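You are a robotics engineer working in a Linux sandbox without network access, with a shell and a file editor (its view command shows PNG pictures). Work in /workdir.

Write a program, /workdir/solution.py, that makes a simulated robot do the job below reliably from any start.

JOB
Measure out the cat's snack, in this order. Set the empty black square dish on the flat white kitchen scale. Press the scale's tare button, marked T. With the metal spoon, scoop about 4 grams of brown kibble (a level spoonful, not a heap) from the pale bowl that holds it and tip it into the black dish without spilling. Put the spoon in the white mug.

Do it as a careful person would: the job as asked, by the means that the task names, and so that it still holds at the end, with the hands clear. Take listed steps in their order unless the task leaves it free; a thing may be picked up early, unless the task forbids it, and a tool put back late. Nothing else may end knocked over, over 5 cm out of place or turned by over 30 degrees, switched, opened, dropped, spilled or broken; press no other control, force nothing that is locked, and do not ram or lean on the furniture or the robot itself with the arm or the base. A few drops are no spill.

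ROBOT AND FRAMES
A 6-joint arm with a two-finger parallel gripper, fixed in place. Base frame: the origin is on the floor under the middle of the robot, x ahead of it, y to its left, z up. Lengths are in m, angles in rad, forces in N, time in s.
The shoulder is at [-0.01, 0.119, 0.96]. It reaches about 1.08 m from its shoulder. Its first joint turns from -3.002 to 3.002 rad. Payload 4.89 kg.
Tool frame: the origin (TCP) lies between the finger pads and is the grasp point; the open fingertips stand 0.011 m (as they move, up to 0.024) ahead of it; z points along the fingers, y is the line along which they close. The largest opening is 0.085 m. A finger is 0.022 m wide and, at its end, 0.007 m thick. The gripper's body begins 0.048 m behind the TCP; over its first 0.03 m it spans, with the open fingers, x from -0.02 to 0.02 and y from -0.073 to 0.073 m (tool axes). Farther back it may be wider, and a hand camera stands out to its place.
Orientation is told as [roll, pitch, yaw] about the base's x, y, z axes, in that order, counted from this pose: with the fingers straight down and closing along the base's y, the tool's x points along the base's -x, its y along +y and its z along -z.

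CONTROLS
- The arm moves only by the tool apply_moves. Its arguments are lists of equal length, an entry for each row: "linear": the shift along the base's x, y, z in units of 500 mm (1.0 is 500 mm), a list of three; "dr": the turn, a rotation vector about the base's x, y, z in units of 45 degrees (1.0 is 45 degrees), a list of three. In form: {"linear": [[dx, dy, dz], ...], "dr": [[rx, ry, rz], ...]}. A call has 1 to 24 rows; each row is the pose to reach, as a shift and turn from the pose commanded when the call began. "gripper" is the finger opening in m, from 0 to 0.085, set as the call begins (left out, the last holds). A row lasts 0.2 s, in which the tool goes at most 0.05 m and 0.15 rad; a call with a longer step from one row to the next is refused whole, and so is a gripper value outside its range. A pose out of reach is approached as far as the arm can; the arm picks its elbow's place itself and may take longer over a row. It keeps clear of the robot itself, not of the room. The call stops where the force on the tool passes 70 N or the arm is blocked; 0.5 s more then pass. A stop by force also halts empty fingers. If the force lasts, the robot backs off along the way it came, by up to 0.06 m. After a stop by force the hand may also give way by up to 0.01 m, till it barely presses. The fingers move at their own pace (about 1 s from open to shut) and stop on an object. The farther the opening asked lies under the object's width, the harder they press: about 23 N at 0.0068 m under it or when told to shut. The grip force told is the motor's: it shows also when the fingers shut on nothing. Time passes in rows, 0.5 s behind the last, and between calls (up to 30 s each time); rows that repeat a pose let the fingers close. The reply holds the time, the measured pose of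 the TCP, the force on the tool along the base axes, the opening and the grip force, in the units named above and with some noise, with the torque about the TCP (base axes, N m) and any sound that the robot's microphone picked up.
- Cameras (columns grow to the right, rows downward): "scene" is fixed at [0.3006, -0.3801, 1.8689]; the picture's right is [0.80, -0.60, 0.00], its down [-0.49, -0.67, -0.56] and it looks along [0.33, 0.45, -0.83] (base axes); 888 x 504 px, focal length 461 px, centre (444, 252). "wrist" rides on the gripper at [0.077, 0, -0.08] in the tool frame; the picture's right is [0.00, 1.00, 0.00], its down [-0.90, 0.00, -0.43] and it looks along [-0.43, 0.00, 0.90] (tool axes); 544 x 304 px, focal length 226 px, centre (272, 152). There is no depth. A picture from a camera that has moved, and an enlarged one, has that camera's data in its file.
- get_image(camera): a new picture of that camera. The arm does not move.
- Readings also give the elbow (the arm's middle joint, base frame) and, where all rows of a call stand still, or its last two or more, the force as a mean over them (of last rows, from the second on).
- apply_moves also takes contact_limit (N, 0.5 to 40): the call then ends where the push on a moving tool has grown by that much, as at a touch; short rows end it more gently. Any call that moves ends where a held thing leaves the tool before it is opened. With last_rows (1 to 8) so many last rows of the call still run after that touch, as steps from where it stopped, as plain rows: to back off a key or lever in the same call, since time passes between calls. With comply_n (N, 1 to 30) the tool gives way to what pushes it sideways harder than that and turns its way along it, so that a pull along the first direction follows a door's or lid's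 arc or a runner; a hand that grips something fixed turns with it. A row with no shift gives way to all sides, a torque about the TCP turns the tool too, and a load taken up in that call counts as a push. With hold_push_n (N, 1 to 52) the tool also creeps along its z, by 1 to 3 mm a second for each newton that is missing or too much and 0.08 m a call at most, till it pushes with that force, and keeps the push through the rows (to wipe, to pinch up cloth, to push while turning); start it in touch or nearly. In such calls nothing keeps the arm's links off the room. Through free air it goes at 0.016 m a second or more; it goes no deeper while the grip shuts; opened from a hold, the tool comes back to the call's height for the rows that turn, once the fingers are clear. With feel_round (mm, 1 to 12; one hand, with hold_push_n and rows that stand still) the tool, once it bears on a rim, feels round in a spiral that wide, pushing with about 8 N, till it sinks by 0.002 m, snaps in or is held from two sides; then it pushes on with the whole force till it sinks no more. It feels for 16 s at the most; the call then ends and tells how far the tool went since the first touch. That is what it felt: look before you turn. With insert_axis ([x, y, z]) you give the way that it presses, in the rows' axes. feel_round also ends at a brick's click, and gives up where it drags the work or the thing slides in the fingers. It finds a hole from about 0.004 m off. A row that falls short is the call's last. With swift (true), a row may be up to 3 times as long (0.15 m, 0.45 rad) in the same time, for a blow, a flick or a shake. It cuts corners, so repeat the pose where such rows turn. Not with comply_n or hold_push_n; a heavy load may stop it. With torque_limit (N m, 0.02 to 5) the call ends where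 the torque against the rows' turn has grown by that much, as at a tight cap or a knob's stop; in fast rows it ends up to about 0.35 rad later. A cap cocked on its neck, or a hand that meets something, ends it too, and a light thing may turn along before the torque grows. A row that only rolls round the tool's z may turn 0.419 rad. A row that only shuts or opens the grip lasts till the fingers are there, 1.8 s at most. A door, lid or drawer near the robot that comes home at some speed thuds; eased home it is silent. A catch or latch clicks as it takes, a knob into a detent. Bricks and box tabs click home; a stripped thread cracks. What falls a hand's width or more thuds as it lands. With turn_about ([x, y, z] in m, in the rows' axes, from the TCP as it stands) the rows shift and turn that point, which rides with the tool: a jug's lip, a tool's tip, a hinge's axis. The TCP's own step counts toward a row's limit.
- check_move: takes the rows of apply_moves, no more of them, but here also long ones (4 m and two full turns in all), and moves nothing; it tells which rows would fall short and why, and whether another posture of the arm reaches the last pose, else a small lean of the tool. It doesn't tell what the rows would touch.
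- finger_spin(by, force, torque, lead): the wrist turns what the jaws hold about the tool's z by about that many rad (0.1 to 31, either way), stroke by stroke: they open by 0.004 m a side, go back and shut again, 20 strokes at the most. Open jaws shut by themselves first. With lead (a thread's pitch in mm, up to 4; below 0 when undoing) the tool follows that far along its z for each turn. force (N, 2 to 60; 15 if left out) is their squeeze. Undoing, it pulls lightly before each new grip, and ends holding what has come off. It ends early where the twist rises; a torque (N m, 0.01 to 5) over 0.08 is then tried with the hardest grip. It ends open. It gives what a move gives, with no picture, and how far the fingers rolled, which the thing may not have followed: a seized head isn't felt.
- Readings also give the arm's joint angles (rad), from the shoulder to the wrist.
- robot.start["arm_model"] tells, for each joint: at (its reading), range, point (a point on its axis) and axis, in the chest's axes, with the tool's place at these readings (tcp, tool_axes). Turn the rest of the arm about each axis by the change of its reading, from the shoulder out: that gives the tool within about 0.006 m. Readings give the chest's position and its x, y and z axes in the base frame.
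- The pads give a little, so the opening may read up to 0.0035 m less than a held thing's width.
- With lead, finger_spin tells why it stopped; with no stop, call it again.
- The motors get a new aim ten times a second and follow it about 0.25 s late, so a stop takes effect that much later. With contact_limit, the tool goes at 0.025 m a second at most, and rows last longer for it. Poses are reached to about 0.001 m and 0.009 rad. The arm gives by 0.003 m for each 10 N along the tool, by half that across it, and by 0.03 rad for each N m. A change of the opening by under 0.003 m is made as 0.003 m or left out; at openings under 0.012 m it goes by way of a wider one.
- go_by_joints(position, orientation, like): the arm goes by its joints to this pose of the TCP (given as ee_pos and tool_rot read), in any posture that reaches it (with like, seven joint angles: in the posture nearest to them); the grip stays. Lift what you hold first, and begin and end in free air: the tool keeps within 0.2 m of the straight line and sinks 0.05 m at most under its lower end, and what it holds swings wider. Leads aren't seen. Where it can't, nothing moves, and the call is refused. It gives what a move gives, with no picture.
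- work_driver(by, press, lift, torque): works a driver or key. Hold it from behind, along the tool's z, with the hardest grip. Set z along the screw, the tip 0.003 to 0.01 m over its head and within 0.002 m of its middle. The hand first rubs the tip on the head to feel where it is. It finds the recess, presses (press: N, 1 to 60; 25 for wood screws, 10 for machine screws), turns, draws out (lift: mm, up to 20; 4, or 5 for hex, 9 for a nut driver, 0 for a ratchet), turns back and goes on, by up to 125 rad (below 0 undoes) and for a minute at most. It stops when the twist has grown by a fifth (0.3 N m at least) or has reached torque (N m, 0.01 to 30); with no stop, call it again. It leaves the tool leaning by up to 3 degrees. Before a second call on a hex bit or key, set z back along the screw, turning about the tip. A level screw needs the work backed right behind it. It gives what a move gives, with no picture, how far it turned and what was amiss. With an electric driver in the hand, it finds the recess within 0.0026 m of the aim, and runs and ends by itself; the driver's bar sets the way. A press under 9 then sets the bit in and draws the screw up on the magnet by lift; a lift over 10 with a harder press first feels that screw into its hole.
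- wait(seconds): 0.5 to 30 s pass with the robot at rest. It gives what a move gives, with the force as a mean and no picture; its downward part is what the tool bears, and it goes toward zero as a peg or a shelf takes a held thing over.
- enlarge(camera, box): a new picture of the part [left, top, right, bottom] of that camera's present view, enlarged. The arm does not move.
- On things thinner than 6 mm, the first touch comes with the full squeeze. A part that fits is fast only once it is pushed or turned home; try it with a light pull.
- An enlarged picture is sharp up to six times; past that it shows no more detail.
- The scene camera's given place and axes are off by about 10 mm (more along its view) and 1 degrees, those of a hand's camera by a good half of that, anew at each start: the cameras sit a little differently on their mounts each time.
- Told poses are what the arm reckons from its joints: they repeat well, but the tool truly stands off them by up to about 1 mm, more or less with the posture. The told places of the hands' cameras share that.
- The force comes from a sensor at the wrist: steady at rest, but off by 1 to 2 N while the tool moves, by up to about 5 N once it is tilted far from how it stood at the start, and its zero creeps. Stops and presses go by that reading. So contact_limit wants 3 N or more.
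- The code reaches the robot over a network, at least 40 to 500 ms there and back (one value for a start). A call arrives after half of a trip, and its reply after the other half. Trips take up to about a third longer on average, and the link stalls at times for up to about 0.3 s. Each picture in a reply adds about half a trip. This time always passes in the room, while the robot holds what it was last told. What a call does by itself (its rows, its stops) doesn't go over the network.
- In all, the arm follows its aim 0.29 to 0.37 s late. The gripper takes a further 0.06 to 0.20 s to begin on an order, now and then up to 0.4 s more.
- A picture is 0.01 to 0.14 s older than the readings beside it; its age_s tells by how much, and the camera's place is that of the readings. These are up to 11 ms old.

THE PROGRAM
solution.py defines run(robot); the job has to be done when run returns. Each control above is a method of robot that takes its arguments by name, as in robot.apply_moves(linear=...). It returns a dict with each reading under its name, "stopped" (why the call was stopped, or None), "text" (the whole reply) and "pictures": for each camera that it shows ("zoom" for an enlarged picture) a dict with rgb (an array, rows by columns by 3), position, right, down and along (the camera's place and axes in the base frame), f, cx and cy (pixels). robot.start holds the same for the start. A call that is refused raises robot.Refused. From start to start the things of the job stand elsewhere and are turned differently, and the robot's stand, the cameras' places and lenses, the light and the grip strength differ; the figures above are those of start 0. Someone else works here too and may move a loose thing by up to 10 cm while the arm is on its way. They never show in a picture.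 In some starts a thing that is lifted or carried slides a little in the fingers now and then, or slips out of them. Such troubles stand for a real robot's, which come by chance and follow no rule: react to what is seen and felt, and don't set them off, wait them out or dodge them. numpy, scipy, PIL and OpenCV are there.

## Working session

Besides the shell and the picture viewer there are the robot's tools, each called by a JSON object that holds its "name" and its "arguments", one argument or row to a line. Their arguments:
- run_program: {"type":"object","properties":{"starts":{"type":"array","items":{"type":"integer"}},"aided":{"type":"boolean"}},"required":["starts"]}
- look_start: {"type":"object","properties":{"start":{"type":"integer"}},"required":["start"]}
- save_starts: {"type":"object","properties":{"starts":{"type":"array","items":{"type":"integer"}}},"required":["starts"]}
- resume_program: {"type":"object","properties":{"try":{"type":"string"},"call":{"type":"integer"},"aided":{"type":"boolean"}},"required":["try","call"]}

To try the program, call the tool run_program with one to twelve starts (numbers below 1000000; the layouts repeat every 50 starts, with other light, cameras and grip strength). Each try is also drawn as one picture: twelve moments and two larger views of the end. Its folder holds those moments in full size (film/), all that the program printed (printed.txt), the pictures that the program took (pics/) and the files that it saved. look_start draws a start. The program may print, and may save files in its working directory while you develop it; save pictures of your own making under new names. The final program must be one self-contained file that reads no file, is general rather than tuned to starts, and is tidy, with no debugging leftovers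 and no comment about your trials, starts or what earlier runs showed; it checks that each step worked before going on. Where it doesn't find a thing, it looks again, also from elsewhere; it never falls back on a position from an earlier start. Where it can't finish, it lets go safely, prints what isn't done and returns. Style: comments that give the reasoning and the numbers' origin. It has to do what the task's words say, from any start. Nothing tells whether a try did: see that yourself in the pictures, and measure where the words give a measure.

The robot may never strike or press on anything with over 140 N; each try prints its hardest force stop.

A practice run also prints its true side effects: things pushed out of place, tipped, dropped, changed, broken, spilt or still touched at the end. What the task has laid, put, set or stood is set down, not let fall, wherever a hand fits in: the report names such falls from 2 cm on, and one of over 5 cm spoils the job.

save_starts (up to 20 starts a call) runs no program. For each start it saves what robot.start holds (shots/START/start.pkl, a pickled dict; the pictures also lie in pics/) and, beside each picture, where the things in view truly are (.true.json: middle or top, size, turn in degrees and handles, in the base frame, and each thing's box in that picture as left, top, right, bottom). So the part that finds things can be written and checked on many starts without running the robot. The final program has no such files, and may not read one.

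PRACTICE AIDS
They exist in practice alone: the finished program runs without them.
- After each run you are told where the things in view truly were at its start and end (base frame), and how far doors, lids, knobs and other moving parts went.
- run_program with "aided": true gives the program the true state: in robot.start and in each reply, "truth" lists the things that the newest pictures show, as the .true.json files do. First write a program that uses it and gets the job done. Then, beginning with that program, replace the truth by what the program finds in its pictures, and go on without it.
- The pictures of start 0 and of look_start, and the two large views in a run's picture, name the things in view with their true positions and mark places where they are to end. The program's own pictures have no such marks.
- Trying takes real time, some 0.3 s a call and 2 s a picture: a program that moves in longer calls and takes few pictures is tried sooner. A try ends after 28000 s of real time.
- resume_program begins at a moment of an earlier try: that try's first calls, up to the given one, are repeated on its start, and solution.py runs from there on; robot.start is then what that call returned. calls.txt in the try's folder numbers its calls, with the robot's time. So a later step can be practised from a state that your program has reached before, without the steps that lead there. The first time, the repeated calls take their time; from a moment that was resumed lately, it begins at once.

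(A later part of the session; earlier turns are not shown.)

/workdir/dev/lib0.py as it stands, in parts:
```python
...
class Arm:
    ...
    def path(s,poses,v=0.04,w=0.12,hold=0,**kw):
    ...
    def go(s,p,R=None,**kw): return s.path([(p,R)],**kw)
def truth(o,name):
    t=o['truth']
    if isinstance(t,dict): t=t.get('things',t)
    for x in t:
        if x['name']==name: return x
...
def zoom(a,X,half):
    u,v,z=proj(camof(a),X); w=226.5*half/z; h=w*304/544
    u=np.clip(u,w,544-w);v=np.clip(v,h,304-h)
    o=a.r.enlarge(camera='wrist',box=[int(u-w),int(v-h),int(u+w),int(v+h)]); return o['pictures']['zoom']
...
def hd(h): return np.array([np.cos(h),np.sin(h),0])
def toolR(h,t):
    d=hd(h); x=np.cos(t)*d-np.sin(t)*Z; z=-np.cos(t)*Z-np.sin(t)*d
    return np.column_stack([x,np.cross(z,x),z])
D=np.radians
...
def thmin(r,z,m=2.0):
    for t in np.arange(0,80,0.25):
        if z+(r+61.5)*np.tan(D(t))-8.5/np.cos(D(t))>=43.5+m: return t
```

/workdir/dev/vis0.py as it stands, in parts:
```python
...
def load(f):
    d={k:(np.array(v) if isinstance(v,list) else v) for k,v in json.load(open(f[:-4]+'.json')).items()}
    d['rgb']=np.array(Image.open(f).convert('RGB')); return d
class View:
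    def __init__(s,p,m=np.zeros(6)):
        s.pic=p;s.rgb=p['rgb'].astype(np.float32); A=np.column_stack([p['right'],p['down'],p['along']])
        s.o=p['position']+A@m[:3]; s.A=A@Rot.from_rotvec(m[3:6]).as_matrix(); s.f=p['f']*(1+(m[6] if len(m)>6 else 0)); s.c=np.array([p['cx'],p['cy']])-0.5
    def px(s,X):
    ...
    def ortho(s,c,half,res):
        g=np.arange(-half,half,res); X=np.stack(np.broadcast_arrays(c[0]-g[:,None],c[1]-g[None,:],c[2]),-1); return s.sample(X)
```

View /workdir/view/a.png

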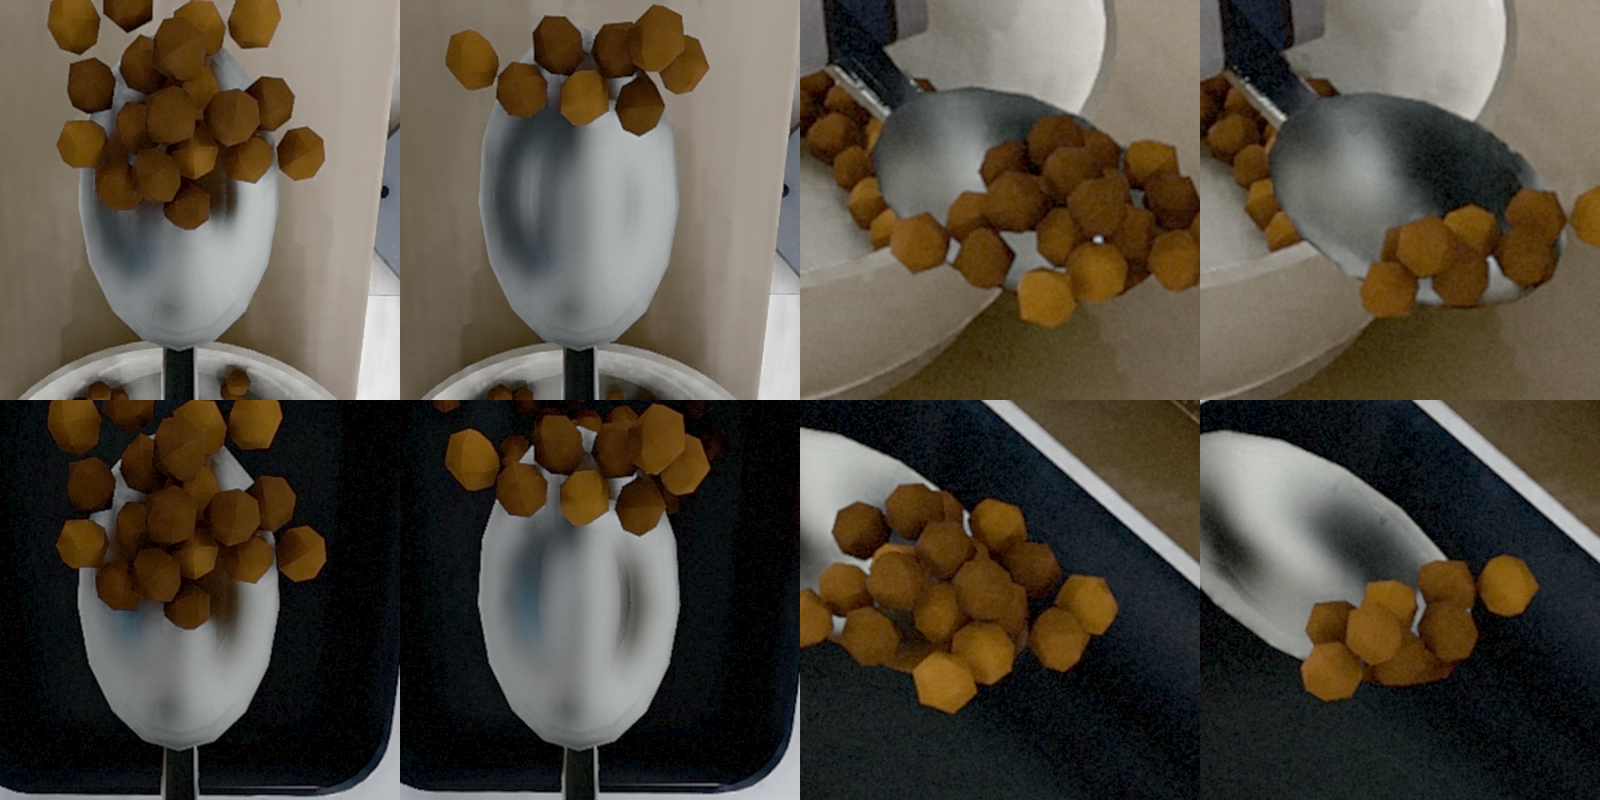

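```bash
cd /workdir && cat dev/lib0.py > solution.py; cat >> solution.py <<'E'
def run(robot):
    a=Arm(robot); A=D(8); tt=np.array([0.08175,-0.0008,0.0292])
    C=np.array([0.589,0.083,0.932]); H=D(270); d=hd(H)
    def pose(r,z,th=None,l=0):
        th=thmin(r,z) if th is None else th
        R=toolR(H,D(th)-A); t=C+d*r/1000+np.cross(Z,d)*l/1000; t[2]=0.91+z/1000; return t-R@tt,R
    def look(): robot.enlarge(camera='wrist',box=[172,0,372,112])
    for r0,z0 in [(15,9.5),(15,9.5),(22,9.5),(15,11),(22,11),(8,9.5),(15,12.5),(28,9.5),(15,14),(18,10)]:
        a.go(*pose(30,75,0,-70)); zoom(a,C-[0,0,.02],0.14)
        b,s=truth(a.o,'cat bowl'),truth(a.o,'dessert spoon'); C=np.array(b['centre']); print(r0,z0,C,s['tilt'],s['foot_top_z'])
        a.path([pose(r0,60,20),pose(r0-2,22,55)],w=0.15); a.go(*pose(r0,z0,55),v=0.004)
        rs=np.linspace(r0,40,5)[1:]; k=np.linspace(1,0,5)[1:]
        a.path([pose(r,z0,thmin(r,z0)*(1-w)+55*w) for r,w in zip(rs,k)]+[pose(*q) for q in [(45,z0+3),(50,17),(54,24)]]+[pose(56,35),pose(50,48,2),pose(35,58,0,-8)],v=0.007,w=0.08)
        look(); a.go(*pose(35,58,0,8),v=0.01); look()
        a.path([pose(35,65,0),pose(130,65,0)],v=0.02); look()
        a.path([pose(25,60,0),pose(22,32,35),pose(22,32,45),pose(22,60,10)],v=0.02,w=0.15)
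E
```

```text
(no output)
```

{"name": "resume_program", "arguments": {
  "try": "011_start12",
  "call": 39,
  "aided": true
}}

```text
start 12: the program ran to its end; ended at 265 s after 110 calls; force stops 0; side effects: spoon is still touched; picture: runs/012_start12/film.png
truly, at the start (base frame, m): feeder dish middle [0.641, -0.086, 0.932], turned -2.0 degrees; kitchen scale pan top [0.668, -0.31, 0.928], turned -90.0 degrees; kitchen scale tare button middle [0.564, -0.365, 0.929], slid to -0.0 (shut 0.0, open 0.002); dessert spoon middle [0.621, 0.365, 0.914], turned 109.0 degrees; cat bowl middle [0.589, 0.083, 0.932], turned -152.0 degrees; mug middle [0.816, 0.274, 0.96], turned -120.0 degrees; kettle lid middle [0.868, 0.118, 1.125], turned to -0.0 degrees (shut 0.0, open 82.0); frother lid middle [0.785, -0.15, 1.098], turned -110.0 degrees
truly, at the end (base frame, m): feeder dish middle [0.669, -0.31, 0.95], turned 0.0 degrees; kitchen scale pan top [0.668, -0.31, 0.928], turned -90.0 degrees; kitchen scale tare button middle [0.564, -0.365, 0.929], slid to -0.0 (shut 0.0, open 0.002); dessert spoon middle [0.589, 0.147, 0.981], turned -180.0 degrees; cat bowl middle [0.589, 0.081, 0.932], turned -152.0 degrees; mug middle [0.816, 0.274, 0.96], turned -120.0 degrees; washing machine soap drawer middle [0.649, 0.061, 0.758], slid to 0.0 (shut 0.0, open 0.2); kettle middle [0.852, 0.141, 1.024], turned 125.0 degrees; kettle base middle [0.87, 0.115, 0.921], turned 125.0 degrees; kettle lid middle [0.868, 0.118, 1.125], turned to -0.0 degrees (shut 0.0, open 82.0); milk frother start button middle [0.727, -0.129, 0.941], slid to -0.0 (shut 0.0, open 0.002); small tray middle [0.835, 0.31, 0.916], turned -85.0 degrees; frothing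 jug middle [0.793, -0.128, 1.022], turned -110.0 degrees; washing machine program dial middle [0.558, -0.117, 0.764], turned to 0.0 degrees (shut 0.0, open 315.0); milk frother middle [0.785, -0.15, 0.939], turned -110.0 degrees; frother lid middle [0.785, -0.15, 1.098], turned -110.0 degrees
truly, parts that move: kitchen scale tare button slides from 0 (shut) to 2 (open) mm: -0 at the start, -0 to 1.5 on the way, -0 at the end; kettle lid turns from 0 (shut) to 82 (open) degrees: -0 at the start, -0 to -0 on the way, -0 at the end; milk frother start button slides from 0 (shut) to 2 (open) mm: -0 at the start, -0 to -0 on the way, -0 at the end; washing machine soap drawer slides from 0 (shut) to 200 (open) mm: 0 at the start, 0 to 0 on the way, 0 at the end; washing machine program dial turns from 0 (shut) to 315 (open) degrees: 0 at the start, 0 to 0 on the way, 0 at the end; washing machine power button slides from 0 (shut) to 2 (open) mm: -0 at the start, -0 to -0 on the way, -0 at the end; microwave door turns from 0 (shut) to 100 (open) degrees: 0 at the start, 0 to 0 on the way, 0 at the end; microwave timer dial turns from 0 (shut) to 300 (open) degrees: 0 at the start, 0 to 0 on the way, 0 at the end
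15 9.5 [0.589 0.083 0.932] 0 [0.977, 0.985]
15 9.5 [0.589 0.082 0.932] 1 [0.976, 0.986]
22 9.5 [0.589 0.082 0.932] 0 [0.977, 0.985]
15 11 [0.589 0.082 0.932] 0 [0.977, 0.985]
22 11 [0.589 0.082 0.932] 0 [0.977, 0.985]
8 9.5 [0.589 0.082 0.932] 0 [0.976, 0.985]
15 12.5 [0.589 0.081 0.932] 0 [0.977, 0.985]
28 9.5 [0.589 0.081 0.932] 0 [0.977, 0.985]
15 14 [0.589 0.081 0.932] 1 [0.975, 0.987]
18 10 [0.589 0.081 0.932] 1 [0.976, 0.987]
```

```bash
cd /workdir; R=$(ls -d runs/* | tail -1); echo $R; python3 - <<'E'
from PIL import Image
import numpy as np,glob
R=sorted(glob.glob('/workdir/runs/*'))[-1]
fs=sorted(glob.glob(R+'/pics/*zoom.png'))[-40:]
W=Image.new('RGB',(1900,4*250))
for k in range(10):
    for j,(f,b) in enumerate([(fs[4*k],(60,0,440,304)),(fs[4*k+3],(110,0,440,264))]):
        im=Image.open(f).convert('RGB').crop(b).resize((312,250),Image.LANCZOS)
        W.paste(Image.fromarray((255*(np.array(im)/255)**0.6).astype('uint8')),((k%3)*630+j*312,k//3*250))
W.save('/workdir/view/a.png')
E
```

```text
runs/012_start12
```

View /workdir/view/a.png

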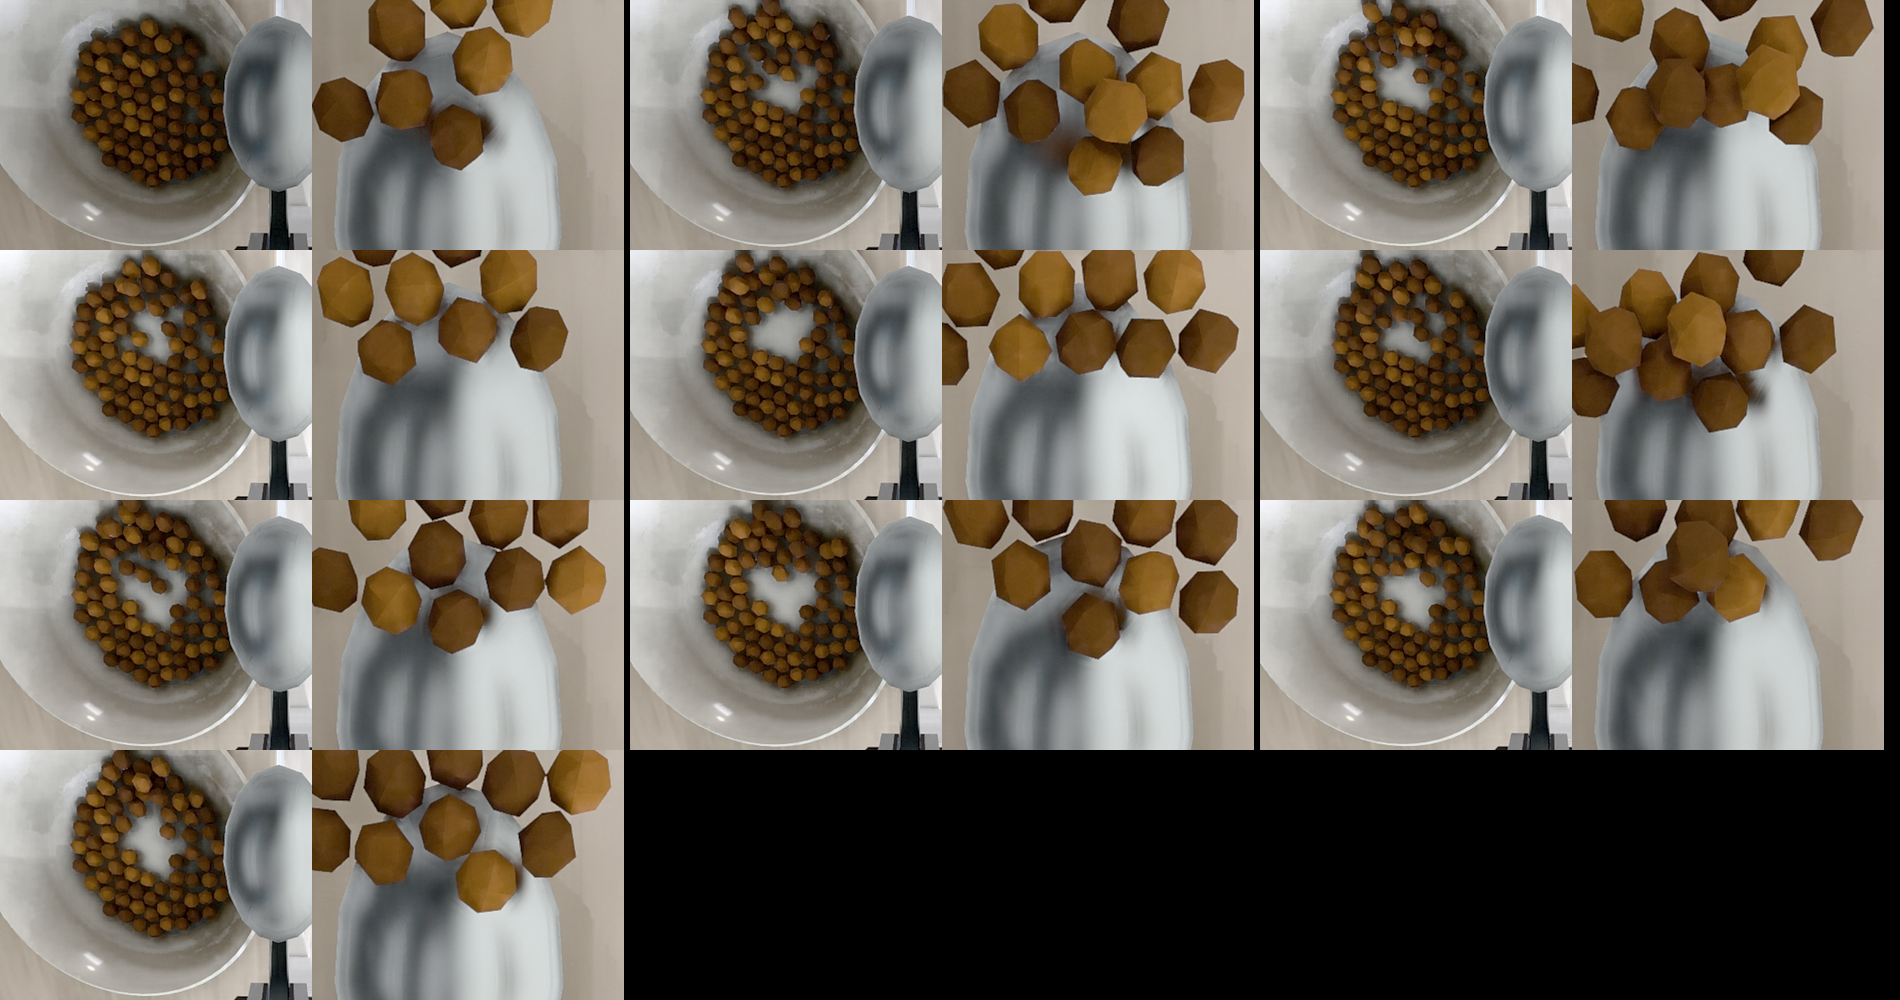

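```bash
cd /workdir && sed -n 24,36p runs/010_start16/calls.txt | tr '\n' ';'; echo; ls runs/010_start16/film | tr '\n' ' '; cat > dev/font.py <<'E'
import sys; sys.path.insert(0,'dev')
from vis0 import *
from PIL import ImageFont,ImageDraw
import PIL; print(PIL.__version__)
out=[]
for f in ['runs/011_start12/pics/022_zoom.png','runs/011_start12/pics/030_zoom.png','runs/011_start12/pics/073_zoom.png','runs/011_start12/pics/097_zoom.png']:
    v=View(load(f)); o=v.ortho([.564,-.31,.928],.04,.0002)[110:290]; out.append(o)
im=Image.fromarray(np.hstack(out).clip(0,255).astype('uint8')); W=Image.new('RGB',(1600,330),'white'); W.paste(im,(0,0))
ImageDraw.Draw(W).text((10,190),'35 g 0 g 9 g 13 g 24678-',font=ImageFont.load_default(size=100),fill=0,stroke_width=2)
W.save('view/a.png')
E
python3 dev/font.py; find / -iname "*.ttf" -o -iname "*.otf" 2>/dev/null | head
```

```text
24 46.9 s apply_moves;25 51.9 s apply_moves;26 53.0 s apply_moves;27 55.0 s apply_moves;28 56.4 s wait;29 59.1 s apply_moves;30 61.1 s apply_moves;31 62.6 s apply_moves;32 64.0 s wait;33 69.8 s apply_moves;34 73.0 s apply_moves;35 76.2 s apply_moves;36 78.0 s apply_moves;
00_0s.png 01_11s.png 02_23s.png 03_36s.png 04_52s.png 05_70s.png 06_76s.png 07_89s.png 08_100s.png 09_114s.png 10_131s.png 11_140s.png 12.3.0
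```

View /workdir/view/a.png

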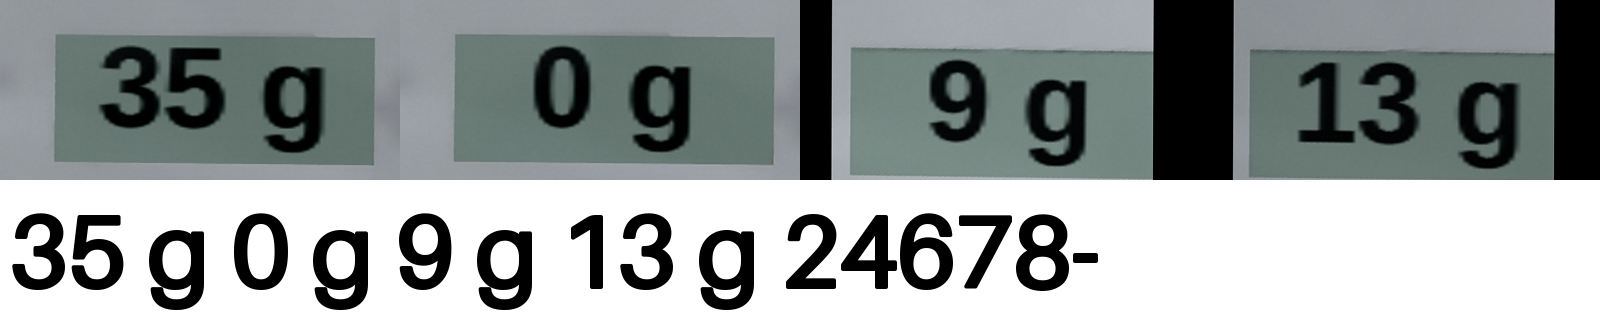

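```bash
mkdir -p /workdir/src && cd /workdir && cat > src/a_head.py <<'E'
"""Measure out the cat's snack: dish on the scale, tare, 4 g of kibble, spoon in the mug.

Everything is found with the hand camera, which is first calibrated on the scale's
display. Each thing is looked at again just before it is used, since it may have been
moved, and each step is checked by the grip's opening, a picture or the display.

Lengths are in m and angles in rad. The things' sizes were measured in rectified
pictures of them; heights count from the worktop.
"""
from collections import namedtuple

import cv2
import numpy as np
from scipy import ndimage
from scipy.optimize import least_squares
from scipy.spatial.transform import Rotation

UP = np.array([0.0, 0.0, 1.0])
DEG = np.pi / 180

# The hand, in the tool's frame (from the robot's description).
CAMERA_AT = np.array([0.077, 0.0, -0.08])
CAMERA_AXES = np.array([[0.0, -0.903, -0.430], [1.0, 0.0, 0.0], [0.0, -0.430, 0.903]])
CAMERA_F, CAMERA_SIZE = 226.5, np.array([544, 304])
FINGER_REACH = 0.024            # shut fingertips, ahead of the TCP
FINGER_HALF_WIDTH = 0.011
WIDE_OPEN = 0.085

# A worktop's usual height. It only aims the first search; the true one is measured.
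USUAL_WORKTOP = 0.90


class Trouble(Exception):
    """A step that cannot be finished."""


class Slipped(Exception):
    """The held thing has left the fingers."""


def level(heading):
    """The level unit vector at this heading from the base's x."""
    return np.array([np.cos(heading), np.sin(heading), 0.0])


def turned(heading):
    """The rotation by this heading about the vertical."""
    return Rotation.from_rotvec(heading * UP).as_matrix()


def tool_axes(heading, dip=0.0):
    """Tool axes with x (the camera's side) at this heading, dipping below the level.

    Without dip the fingers point straight down; heading pi is the pose that the
    robot's orientation readings count from.
    """
    x = np.cos(dip) * level(heading) - np.sin(dip) * UP
    z = -np.cos(dip) * UP - np.sin(dip) * level(heading)
    return np.column_stack([x, np.cross(z, x), z])


def wrapped(angle, period=2 * np.pi):
    """The angle brought to within half a period of zero."""
    return (angle + period / 2) % period - period / 2


def flat_distance(a, b):
    return float(np.hypot(a[0] - b[0], a[1] - b[1]))


E
cat > src/b_view.py <<'E'
# ---------------------------------------------------------------------------------------
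# Pictures

class View:
    """A picture with its camera's geometry.

    `mount` corrects the told camera pose: a shift and a rotation vector in the camera's
    own axes. `blockers` are point sets whose hulls hide the room (fingers, held spoon).
    """

    def __init__(self, picture, mount, blockers=()):
        told = np.column_stack([picture["right"], picture["down"], picture["along"]])
        self.picture = picture
        self.origin = np.asarray(picture["position"]) + told @ mount[:3]
        self.axes = told @ Rotation.from_rotvec(mount[3:]).as_matrix()
        self.f = picture["f"]
        self.centre = np.array([picture["cx"], picture["cy"]]) - 0.5
        self.rgb = np.asarray(picture["rgb"], np.float32)
        self.clear = np.ones(self.rgb.shape[:2], np.uint8)
        for points in blockers:
            hull = cv2.convexHull(np.round(self.pixels(points)).astype(np.int32))
            cv2.fillConvexPoly(self.clear, hull, 0)

    def pixels(self, points):
        local = (np.asarray(points) - self.origin) @ self.axes
        return self.centre + self.f * local[..., :2] / np.maximum(local[..., 2:], 0.005)

    def on_plane(self, pixels, z):
        """Where the rays through these pixels meet the level plane at height z."""
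        slopes = (np.asarray(pixels) - self.centre) / self.f
        rays = np.concatenate([slopes, np.ones_like(slopes[..., :1])], -1) @ self.axes.T
        return self.origin + rays * ((z - self.origin[2]) / rays[..., 2])[..., None]

    def colours(self, points):
        """The colours at a 2-D array of points, and which of the points are in sight."""
        uv = self.pixels(points).astype(np.float32)
        rgb = cv2.remap(self.rgb, uv, None, cv2.INTER_LINEAR, borderMode=cv2.BORDER_REPLICATE)
        return rgb, cv2.remap(self.clear, uv, None, cv2.INTER_NEAREST) > 0

    def pixel_size(self, point):
        return float(np.linalg.norm(point - self.origin)) / self.f


def level_grid(centre, half, step):
    """Points of a level square about the centre: rows run along x, columns along y."""
    n = int(round(half / step))
    offsets = np.arange(-n, n + 1) * step
    return np.stack(np.broadcast_arrays(centre[0] + offsets[:, None],
                                        centre[1] + offsets[None, :], centre[2]), -1)


# Colour features are logarithms, so that exposure and colour cast only add a constant,
# which drops out of every comparison between a thing and what surrounds it. The added
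# 10 grey levels keep the grain of dark parts small.

def brightness(rgb):
    return np.log(rgb.mean(-1) + 10)


def darkness(rgb):
    return -brightness(rgb)


def warmth(rgb):
    """Red over blue: about 0 for steel and china, 0.4 for the wood, over 1 for kibble."""
    return np.log(rgb[..., 0] + 10) - np.log(rgb[..., 2] + 10)


def greenness(rgb):
    """About 0.13 for the scale's display, and near 0 for wood and for white."""
    logs = np.log(rgb + 10)
    return logs[..., 1] - (logs[..., 0] + logs[..., 2]) / 2


# A found thing: the middle of its foot, its heading, and the share of its visible
# outline that the picture bears out.
Found = namedtuple("Found", "at heading score")


class Outline:
    """A thing's outline seen from above, to be fitted to the edges in a picture.

    `rings` are (inset, height) pairs: the outline, drawn in by so much, at that height.
    `feature` is the colour feature that rises by at least `step` going outward.
    """

    def __init__(self, points, normals, rings, feature, step):
        flat = np.zeros((len(points), 1))
        self.normals = np.hstack([normals, flat])
        self.rings = np.array([np.hstack([points, flat]) - inset * self.normals
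                               + np.outer(flat + height, UP) for inset, height in rings]
                              ) if np.isscalar(rings[0][1]) else np.array(
            [np.column_stack([points - inset * normals, height]) for inset, height in rings])
        self.feature, self.step = feature, step

    def silhouette(self, view, at, heading):
        """Points and normals of the outline, each on the ring that shows outermost."""
        normals = self.normals @ turned(heading).T
        rings = at + self.rings @ turned(heading).T
        rays = rings - view.origin
        outward = (rays * normals).sum(-1) / -rays[..., 2]
        return rings[outward.argmax(0), np.arange(len(normals))], normals

    def edges(self, view, at, heading, reach):
        """For each point of the silhouette: the offset of the sharpest rise within reach,
        whether that rise is high enough, and whether the point is in sight."""
        points, normals = self.silhouette(view, at, heading)
        blur = max(view.pixel_size(at), reach / 8)
        offsets = np.arange(-reach - 3 * blur, reach + 3 * blur, blur / 4)
        rgb, seen = view.colours(points[:, None] + normals[:, None] * offsets[:, None])
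        # Scaled so that a sharp step gives its own height.
        rise = 10 * ndimage.gaussian_filter1d(self.feature(rgb), 4, order=1, mode="nearest")
        rise[:, np.abs(offsets) > reach] = -np.inf
        return (points, normals, offsets[rise.argmax(1)], rise.max(1) > self.step,
                seen[:, np.abs(offsets) < min(reach, 0.003)].all(1))

    def fit(self, view, at, heading, reaches=(0.012, 0.008, 0.005, 0.003)):
        """Pull the outline onto the picture's edges, looking less far each round."""
        at = np.array(at, float)
        for reach in reaches:
            points, normals, offsets, sharp, seen = self.edges(view, at, heading, reach)
            use = sharp & seen
            if use.sum() < 0.3 * len(use):
                return Found(at, heading, 0.0)
            turn = np.cross(points - at, normals)[:, 2]
            design = np.column_stack([normals[:, :2], turn])[use]
            change = robust_solution(design, offsets[use], reach / 5)
            at[:2] += change[:2]
            heading += change[2]
        _, _, offsets, sharp, seen = self.edges(view, at, heading, 0.004)
        near = np.abs(offsets) < 0.001 + view.pixel_size(at)
        return Found(at, heading, (sharp & seen & near).sum() / max(seen.sum(), 0.6 * len(seen)))


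def robust_solution(design, values, scale, prior=1e-6):
    """Least squares in which values off by much more than `scale` hardly count."""
    solution = np.zeros(design.shape[1])
    for width in (8, 4, 2, 1, 1, 1):
        weights = 1 / (1 + ((design @ solution - values) / (width * scale)) ** 2) ** 2
        weighted = design.T * weights
        solution = np.linalg.solve(weighted @ design + prior * np.eye(len(solution)),
                                   weighted @ values)
    return solution


def rounded_box(half_x, half_y, radius, spacing):
    """Points and outward normals round a box with rounded corners (or round a circle)."""
    points, normals = [], []
    for quarter in range(4):
        out, along = level(quarter * np.pi / 2)[:2], level((quarter + 1) * np.pi / 2)[:2]
        depth, half = (half_x, half_y) if quarter % 2 == 0 else (half_y, half_x)
        count = int(2 * (half - radius) / spacing)
        for share in (np.arange(count) + 0.5) / max(count, 1):
            points.append(out * depth + along * (half - radius) * (2 * share - 1))
            normals.append(out)
        count = int(radius * np.pi / 2 / spacing)
        for share in (np.arange(count) + 0.5) / max(count, 1):
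            normal = level((quarter + share) * np.pi / 2)[:2]
            points.append(out * (depth - radius) + along * (half - radius) + normal * radius)
            normals.append(normal)
    return np.array(points), np.array(normals)


E
cat > src/c_scale.py <<'E'
# ---------------------------------------------------------------------------------------
# The scale. Its frame: origin in the middle of the display, x toward the pan, y to the left.

SCALE_HEIGHT = 0.018
DISPLAY_HALF = np.array([0.012, 0.030])
BUTTON_AT, BUTTON_RADIUS, BUTTON_HEIGHT = np.array([0.0, -0.055, 0.0]), 0.008, 0.003
PAN_AT, PAN_HALF = np.array([0.104, 0.0, 0.0]), 0.07
DISPLAY = Outline(*rounded_box(*DISPLAY_HALF, 0.0, 0.002), [(0.0, 0.0)], brightness, 0.06)


def find_scale(view, centre, half):
    """The display near this point: a green box with the black button in line with it."""
    step = 0.001
    grid = level_grid(centre, half, step)
    rgb, seen = view.colours(grid)
    green = cv2.GaussianBlur(greenness(rgb), (0, 0), 1.5)
    green -= ndimage.uniform_filter(green, 90)
    mask = cv2.morphologyEx(((green > 0.04) & seen).astype(np.uint8), cv2.MORPH_CLOSE,
                            np.ones((9, 9), np.uint8))
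    best = None
    for contour in cv2.findContours(mask, cv2.RETR_EXTERNAL, cv2.CHAIN_APPROX_NONE)[0]:
        # Swapped, the contour's points are (row, column), which is (x, y).
        middle, sides, angle = cv2.minAreaRect(np.ascontiguousarray(contour[..., ::-1]))
        if not (0.016 < min(sides) * step < 0.034 and 0.046 < max(sides) * step < 0.075):
            continue
        at = grid[0, 0] + np.array([*middle, 0.0]) * step
        across = angle * DEG + (np.pi / 2 if sides[0] > sides[1] else 0.0)
        for heading in (across, across + np.pi):
            if button_shows(view, at, heading):
                found = DISPLAY.fit(view, at, wrapped(heading), (0.004, 0.003, 0.002))
                if best is None or found.score > best.score:
                    best = found
    return best if best is not None and best.score > 0.4 else None


def button_shows(view, at, heading):
    """Whether a dark spot on a bright top lies where this scale's button would be."""
    rgb, seen = view.colours(level_grid(at + turned(heading) @ BUTTON_AT, 0.014, 0.001))
    grey = rgb.mean(-1)
    dark = grey < 0.5 * np.percentile(grey, 75)
    display = view.colours(level_grid(at, 0.012, 0.001))[0].mean(-1)
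    return (seen.mean() > 0.6 and 0.06 < dark.mean() < 0.4 and dark[7:-7, 7:-7].mean() > 0.25
            and np.percentile(grey, 75) > np.percentile(display, 75))


def solve_mount(sightings):
    """The camera's true seat and the display's pose, from (view, found) pairs.

    The display's edges, carried back from every picture, must fall on one box. Turning
    the hand shows the camera's sideways error, tilting it the error along the tool.
    Returns the mount, the scale and the worst picture's median misfit.
    """
    marks = []
    for view, found in sightings:
        points, normals, offsets, sharp, seen = DISPLAY.edges(view, found.at, found.heading, 0.0018)
        use = sharp & seen
        marks.append((view.picture, view.pixels(points + normals * offsets[:, None])[use], use))

    def misfits(x):
        result = []
        for picture, pixels, use in marks:
            local = (View(picture, x[:6]).on_plane(pixels, x[8]) - x[6:9]) @ turned(x[9])
            normals = DISPLAY.normals[use]
            result.append((local * normals).sum(1) - np.abs(normals[:, :2]) @ x[10:])
        return result

    first = sightings[0][1]
    # The weak pull of the mount toward zero only matters if too few views are left.
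    x = least_squares(lambda x: np.concatenate(misfits(x) + [0.05 * x[:6]]),
                      np.r_[np.zeros(6), first.at, first.heading, DISPLAY_HALF],
                      x_scale=0.001, loss="soft_l1", f_scale=0.0004).x
    worst = max(np.median(np.abs(misfit)) for misfit in misfits(x))
    return x[:6], Found(x[6:9], x[9], first.score), worst


E
cat > src/f_hand.py <<'E'
# ---------------------------------------------------------------------------------------
# The arm

class Hand:
    """Moves the tool along straight legs and takes pictures with its camera."""

    def __init__(self, robot):
        self.robot = robot
        self.mount = np.zeros(6)
        self.least_opening = None       # while something is held: less means it is gone
        self.held_points = None         # the held spoon's outline, in the tool's frame
        self._note(robot.start)
        self.aim, self.aim_axes = self.at, self.axes

    def _note(self, reply):
        self.reply = reply
        self.at = np.array(reply["ee_pos"], float)
        self.axes = Rotation.from_euler("xyz", reply["tool_rot"]).as_matrix() @ tool_axes(np.pi)
        self.opening = reply["opening"]

    @property
    def heading(self):
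        """The camera side's heading, counted so that the wrist's stop is never crossed."""
        side = np.cross(UP, self.aim_axes[:, 1])
        told = np.pi + self.reply["joint angles"][0] - self.reply["joint angles"][-1]
        return told + wrapped(np.arctan2(side[1], side[0]) - told)

    def move(self, legs, step=0.04, turn=0.13, hold=0, **options):
        """Go through (position, axes) legs, at most `step` and `turn` to a row.

        Returns whether the move ran to its end, that is, without a touch or a shortfall.
        """
        rows, at, axes = [], self.aim, self.aim_axes
        for goal, goal_axes in legs:
            rotation = Rotation.from_matrix(goal_axes @ axes.T).as_rotvec()
            count = int(max(np.linalg.norm(goal - at) / step, np.linalg.norm(rotation) / turn)) + 1
            for share in np.arange(1, count + 1) / count:
                rows.append((at + (goal - at) * share,
                             Rotation.from_rotvec(rotation * share).as_matrix() @ axes))
            at, axes = goal, goal_axes
        rows += rows[-1:] * hold
        return all(self._run(rows[i:i + 24], options) for i in range(0, len(rows), 24))

    def _run(self, rows, options):
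        self._note(self.robot.apply_moves(
            linear=[((at - self.aim) / 0.5).tolist() for at, _ in rows],
            dr=[(Rotation.from_matrix(axes @ self.aim_axes.T).as_rotvec() / (45 * DEG)).tolist()
                for _, axes in rows], **options))
        at, axes = rows[-1]
        lag = Rotation.from_matrix(self.axes @ axes.T).as_rotvec()
        done = (not self.reply["stopped"] and np.linalg.norm(self.at - at) < 0.006
                and np.linalg.norm(lag) < 0.04)
        # Rows count from the commanded pose, which is not told. After a whole move it is
        # the last row; leaning a quarter toward the reading bleeds off old errors without
        # doubling the arm's 1 mm scatter. After a stop it is where the tool stands.
        share = 0.25 if done else 1.0
        self.aim = at + share * (self.at - at)
        self.aim_axes = Rotation.from_rotvec(share * lag).as_matrix() @ axes
        self.check_hold()
        return done

    def check_hold(self):
        if self.least_opening is not None and (self.opening < self.least_opening
                                               or "left the" in (self.reply["stopped"] or "")):
            self.least_opening = self.held_points = None
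            raise Slipped

    def go(self, at, axes=None, **options):
        return self.move([(np.array(at, float), self.aim_axes if axes is None else axes)], **options)

    def travel(self, at, heading, dip=0.0, **options):
        """A free move that turns the wrist the way its joint allows, however far."""
        start, start_heading = self.aim, self.heading
        start_dip = np.arctan2(-self.aim_axes[2, 0], -self.aim_axes[2, 2])
        count = int(abs(heading - start_heading)) + 1
        legs = [(start + (np.array(at) - start) * share,
                 tool_axes(start_heading + (heading - start_heading) * share,
                           start_dip + (dip - start_dip) * share))
                for share in np.arange(1, count + 1) / count]
        if not self.move(legs, **options):
            raise Trouble("the arm was stopped on its way")

    def grip(self, opening):
        """Set the fingers, and give them the second that they need."""
        if opening > 0:
            self.least_opening = self.held_points = None
        self.go(self.aim, hold=4, gripper=opening)

    def wait(self, seconds):
        self._note(self.robot.wait(seconds=seconds))
        self.check_hold()

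    def blockers(self):
        """What hides the room from the camera: each finger with its links, and the spoon."""
        gap = self.opening / 2
        tip = FINGER_REACH + 0.003 - 0.013 * (self.opening / WIDE_OPEN) ** 2
        parts = []
        for side in (1, -1):
            pad = [(x, side * y, z) for x in (-0.014, 0.014) for y in (gap - 0.003, gap + 0.012)
                   for z in (tip, tip - 0.04)]
            links = [(x, side * y, z) for x in (-0.022, 0.022) for y, z in
                     ((gap - 0.003, tip - 0.035), (gap + 0.025, tip - 0.035),
                      (max(gap - 0.02, 0.0), -0.05), (0.078, -0.05))]
            parts += [pad, links]
        return [self.at + np.array(part) @ self.axes.T for part in parts + (self.held_points or [])]

    def look(self):
        return View(self.robot.get_image(camera="wrist")["pictures"]["wrist"], self.mount,
                    self.blockers())

    def look_closely(self, points, blocked=True):
        """An enlarged picture that takes in these points, as far as the camera sees them."""
        told = self.axes @ CAMERA_AXES
        axes = told @ Rotation.from_rotvec(self.mount[3:]).as_matrix()
        local = (points - self.at - self.axes @ CAMERA_AT - told @ self.mount[:3]) @ axes
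        pixels = CAMERA_SIZE / 2 + CAMERA_F * local[:, :2] / local[:, 2:]
        size = CAMERA_SIZE * np.clip((np.ptp(pixels, axis=0) / CAMERA_SIZE).max(), 0.17, 1.0)
        corner = np.clip((pixels.min(0) + pixels.max(0) - size) / 2, 0, CAMERA_SIZE - size)
        reply = self.robot.enlarge(camera="wrist", box=[int(v) for v in (*corner, *(corner + size))])
        return View(reply["pictures"]["zoom"], self.mount, self.blockers() if blocked else ())

    def aim_camera(self, target, pixel, distance, heading=np.pi, dip=0.0, **options):
        """Stand so that the target shows at this pixel, this far from the camera."""
        ray = np.append((np.array(pixel) - CAMERA_SIZE / 2) / CAMERA_F, 1.0)
        offset = CAMERA_AT + CAMERA_AXES @ ray * distance / np.linalg.norm(ray)
        self.travel(target - tool_axes(heading, dip) @ offset, heading, dip, **options)


E
cat > dev/collect.py <<'E'
import pickle
def run(robot):
    hand=Hand(robot); log=[]
    T={x['name']:x for x in robot.start['truth']}
    def keep(tag,v):
        hand.wait(0.5) if tag in('dish','bowl','spoon','mug') else None
        log.append(dict(tag=tag,pic=v.picture,at=hand.at,axes=hand.axes,opening=hand.opening,truth=hand.reply['truth'])); return v
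    scale=None
    for y in (0.35,0.05,-0.28):
        hand.travel([0.54,y,1.19],np.pi,5*DEG); v=keep('survey',hand.look())
        scale=scale or find_scale(v,np.array([0.62,y,USUAL_WORKTOP+SCALE_HEIGHT]),0.25)
    print(scale); S=[]
    for h,t,px,d in [(180,0,(272,90),.19),(180,0,(420,110),.27),(255,25,(330,130),.22),(255,-20,(272,60),.19),(180,20,(140,70),.24),(105,25,(220,60),.2),(105,-20,(272,140),.21)]:
        hand.aim_camera(scale.at,px,d,h*DEG,t*DEG); v=keep('cal',hand.look()); f=find_scale(v,scale.at,0.09)
        if f: S.append((v,f))
    hand.mount,scale,w=solve_mount(S); print(len(S),hand.mount.round(4),scale,w,T['kitchen scale tare button']['centre'])
    hand.travel([scale.at[0]+.03,scale.at[1],1.12],np.pi)
    for tag,n in [('dish','feeder dish'),('bowl','cat bowl'),('spoon','dessert spoon')]:
        c=np.array(T[n]['centre']); hand.aim_camera(c,(272,95),0.22); keep(tag,hand.look())
    hand.travel([scale.at[0]+0.08,0.33,1.17],np.pi,25*DEG); keep('mug',hand.look())
    c=np.array(T['mug']['centre']); c[2]=1.006
    hand.aim_camera(c,(272,120),0.2,np.pi,15*DEG); keep('mug',hand.look())
    hand.aim_camera(c,(150,120),0.22,np.pi,15*DEG); keep('mug',hand.look())
    pickle.dump(dict(log=log,mount=hand.mount,scale=tuple(scale)),open('data.pkl','wb'))
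E
cat src/a_head.py src/b_view.py src/c_scale.py src/f_hand.py dev/collect.py > solution.py
cat > dev/t1.py <<'E'
import sys; sys.path.insert(0,'dev'); sys.path.insert(0,'.')
from vis0 import load,glob
from solution import *
S=[]
for f in sorted(glob.glob('runs/007_start4/pics/*wrist.png'))[1:]+sorted(glob.glob('runs/003_start0/pics/*wrist.png')):
    v=View(load(f),np.zeros(6)); r=find_scale(v,np.array([.6,-.3,.918]),.25); print(f[5:],r)
    if r and '007_s' in f: S.append((v,r))
print(solve_mount(S))
E
python3 dev/t1.py
```

```text
007_start4/pics/031_wrist.png Found(at=array([ 0.57065638, -0.29862148,  0.918     ]), heading=np.float64(0.019953170068354155), score=np.float64(0.7857142857142857))
007_start4/pics/034_wrist.png Found(at=array([ 0.56996146, -0.30207526,  0.918     ]), heading=np.float64(0.0022023322715374323), score=np.float64(0.9285714285714286))
007_start4/pics/036_wrist.png Found(at=array([ 0.56981537, -0.28818124,  0.918     ]), heading=np.float64(0.015212147087130711), score=np.float64(0.7857142857142857))
007_start4/pics/039_wrist.png Found(at=array([ 0.55600364, -0.30153389,  0.918     ]), heading=np.float64(0.018263930615389286), score=np.float64(0.7619047619047619))
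007_start4/pics/041_wrist.png Found(at=array([ 0.55129064, -0.29801794,  0.918     ]), heading=np.float64(0.003662562554700556), score=np.float64(0.9047619047619048))
007_start4/pics/044_wrist.png Found(at=array([ 0.57628922, -0.31323402,  0.918     ]), heading=np.float64(0.01848539860775583), score=np.float64(0.7738095238095238))
007_start4/pics/046_wrist.png Found(at=array([ 0.58328941, -0.31620244,  0.918     ]), heading=np.float64(0.0273821468652431), score=np.float64(0.7857142857142857))
003_start0/pics/000_wrist.png None
003_start0/pics/002_wrist.png None
003_start0/pics/004_wrist.png None
003_start0/pics/007_wrist.png Found(at=array([ 0.56273118, -0.30448248,  0.918     ]), heading=np.float64(-0.00564420721965031), score=np.float64(0.9047619047619048))
003_start0/pics/019_wrist.png None
(array([-0.00760094, -0.00094096, -0.00472887,  0.00047405, -0.00938059,
       -0.01310174]), Found(at=array([ 0.56447729, -0.30951577,  0.93265243]), heading=np.float64(0.0049681112645353675), score=np.float64(0.7857142857142857)), np.float64(0.00020706300948556376))
```

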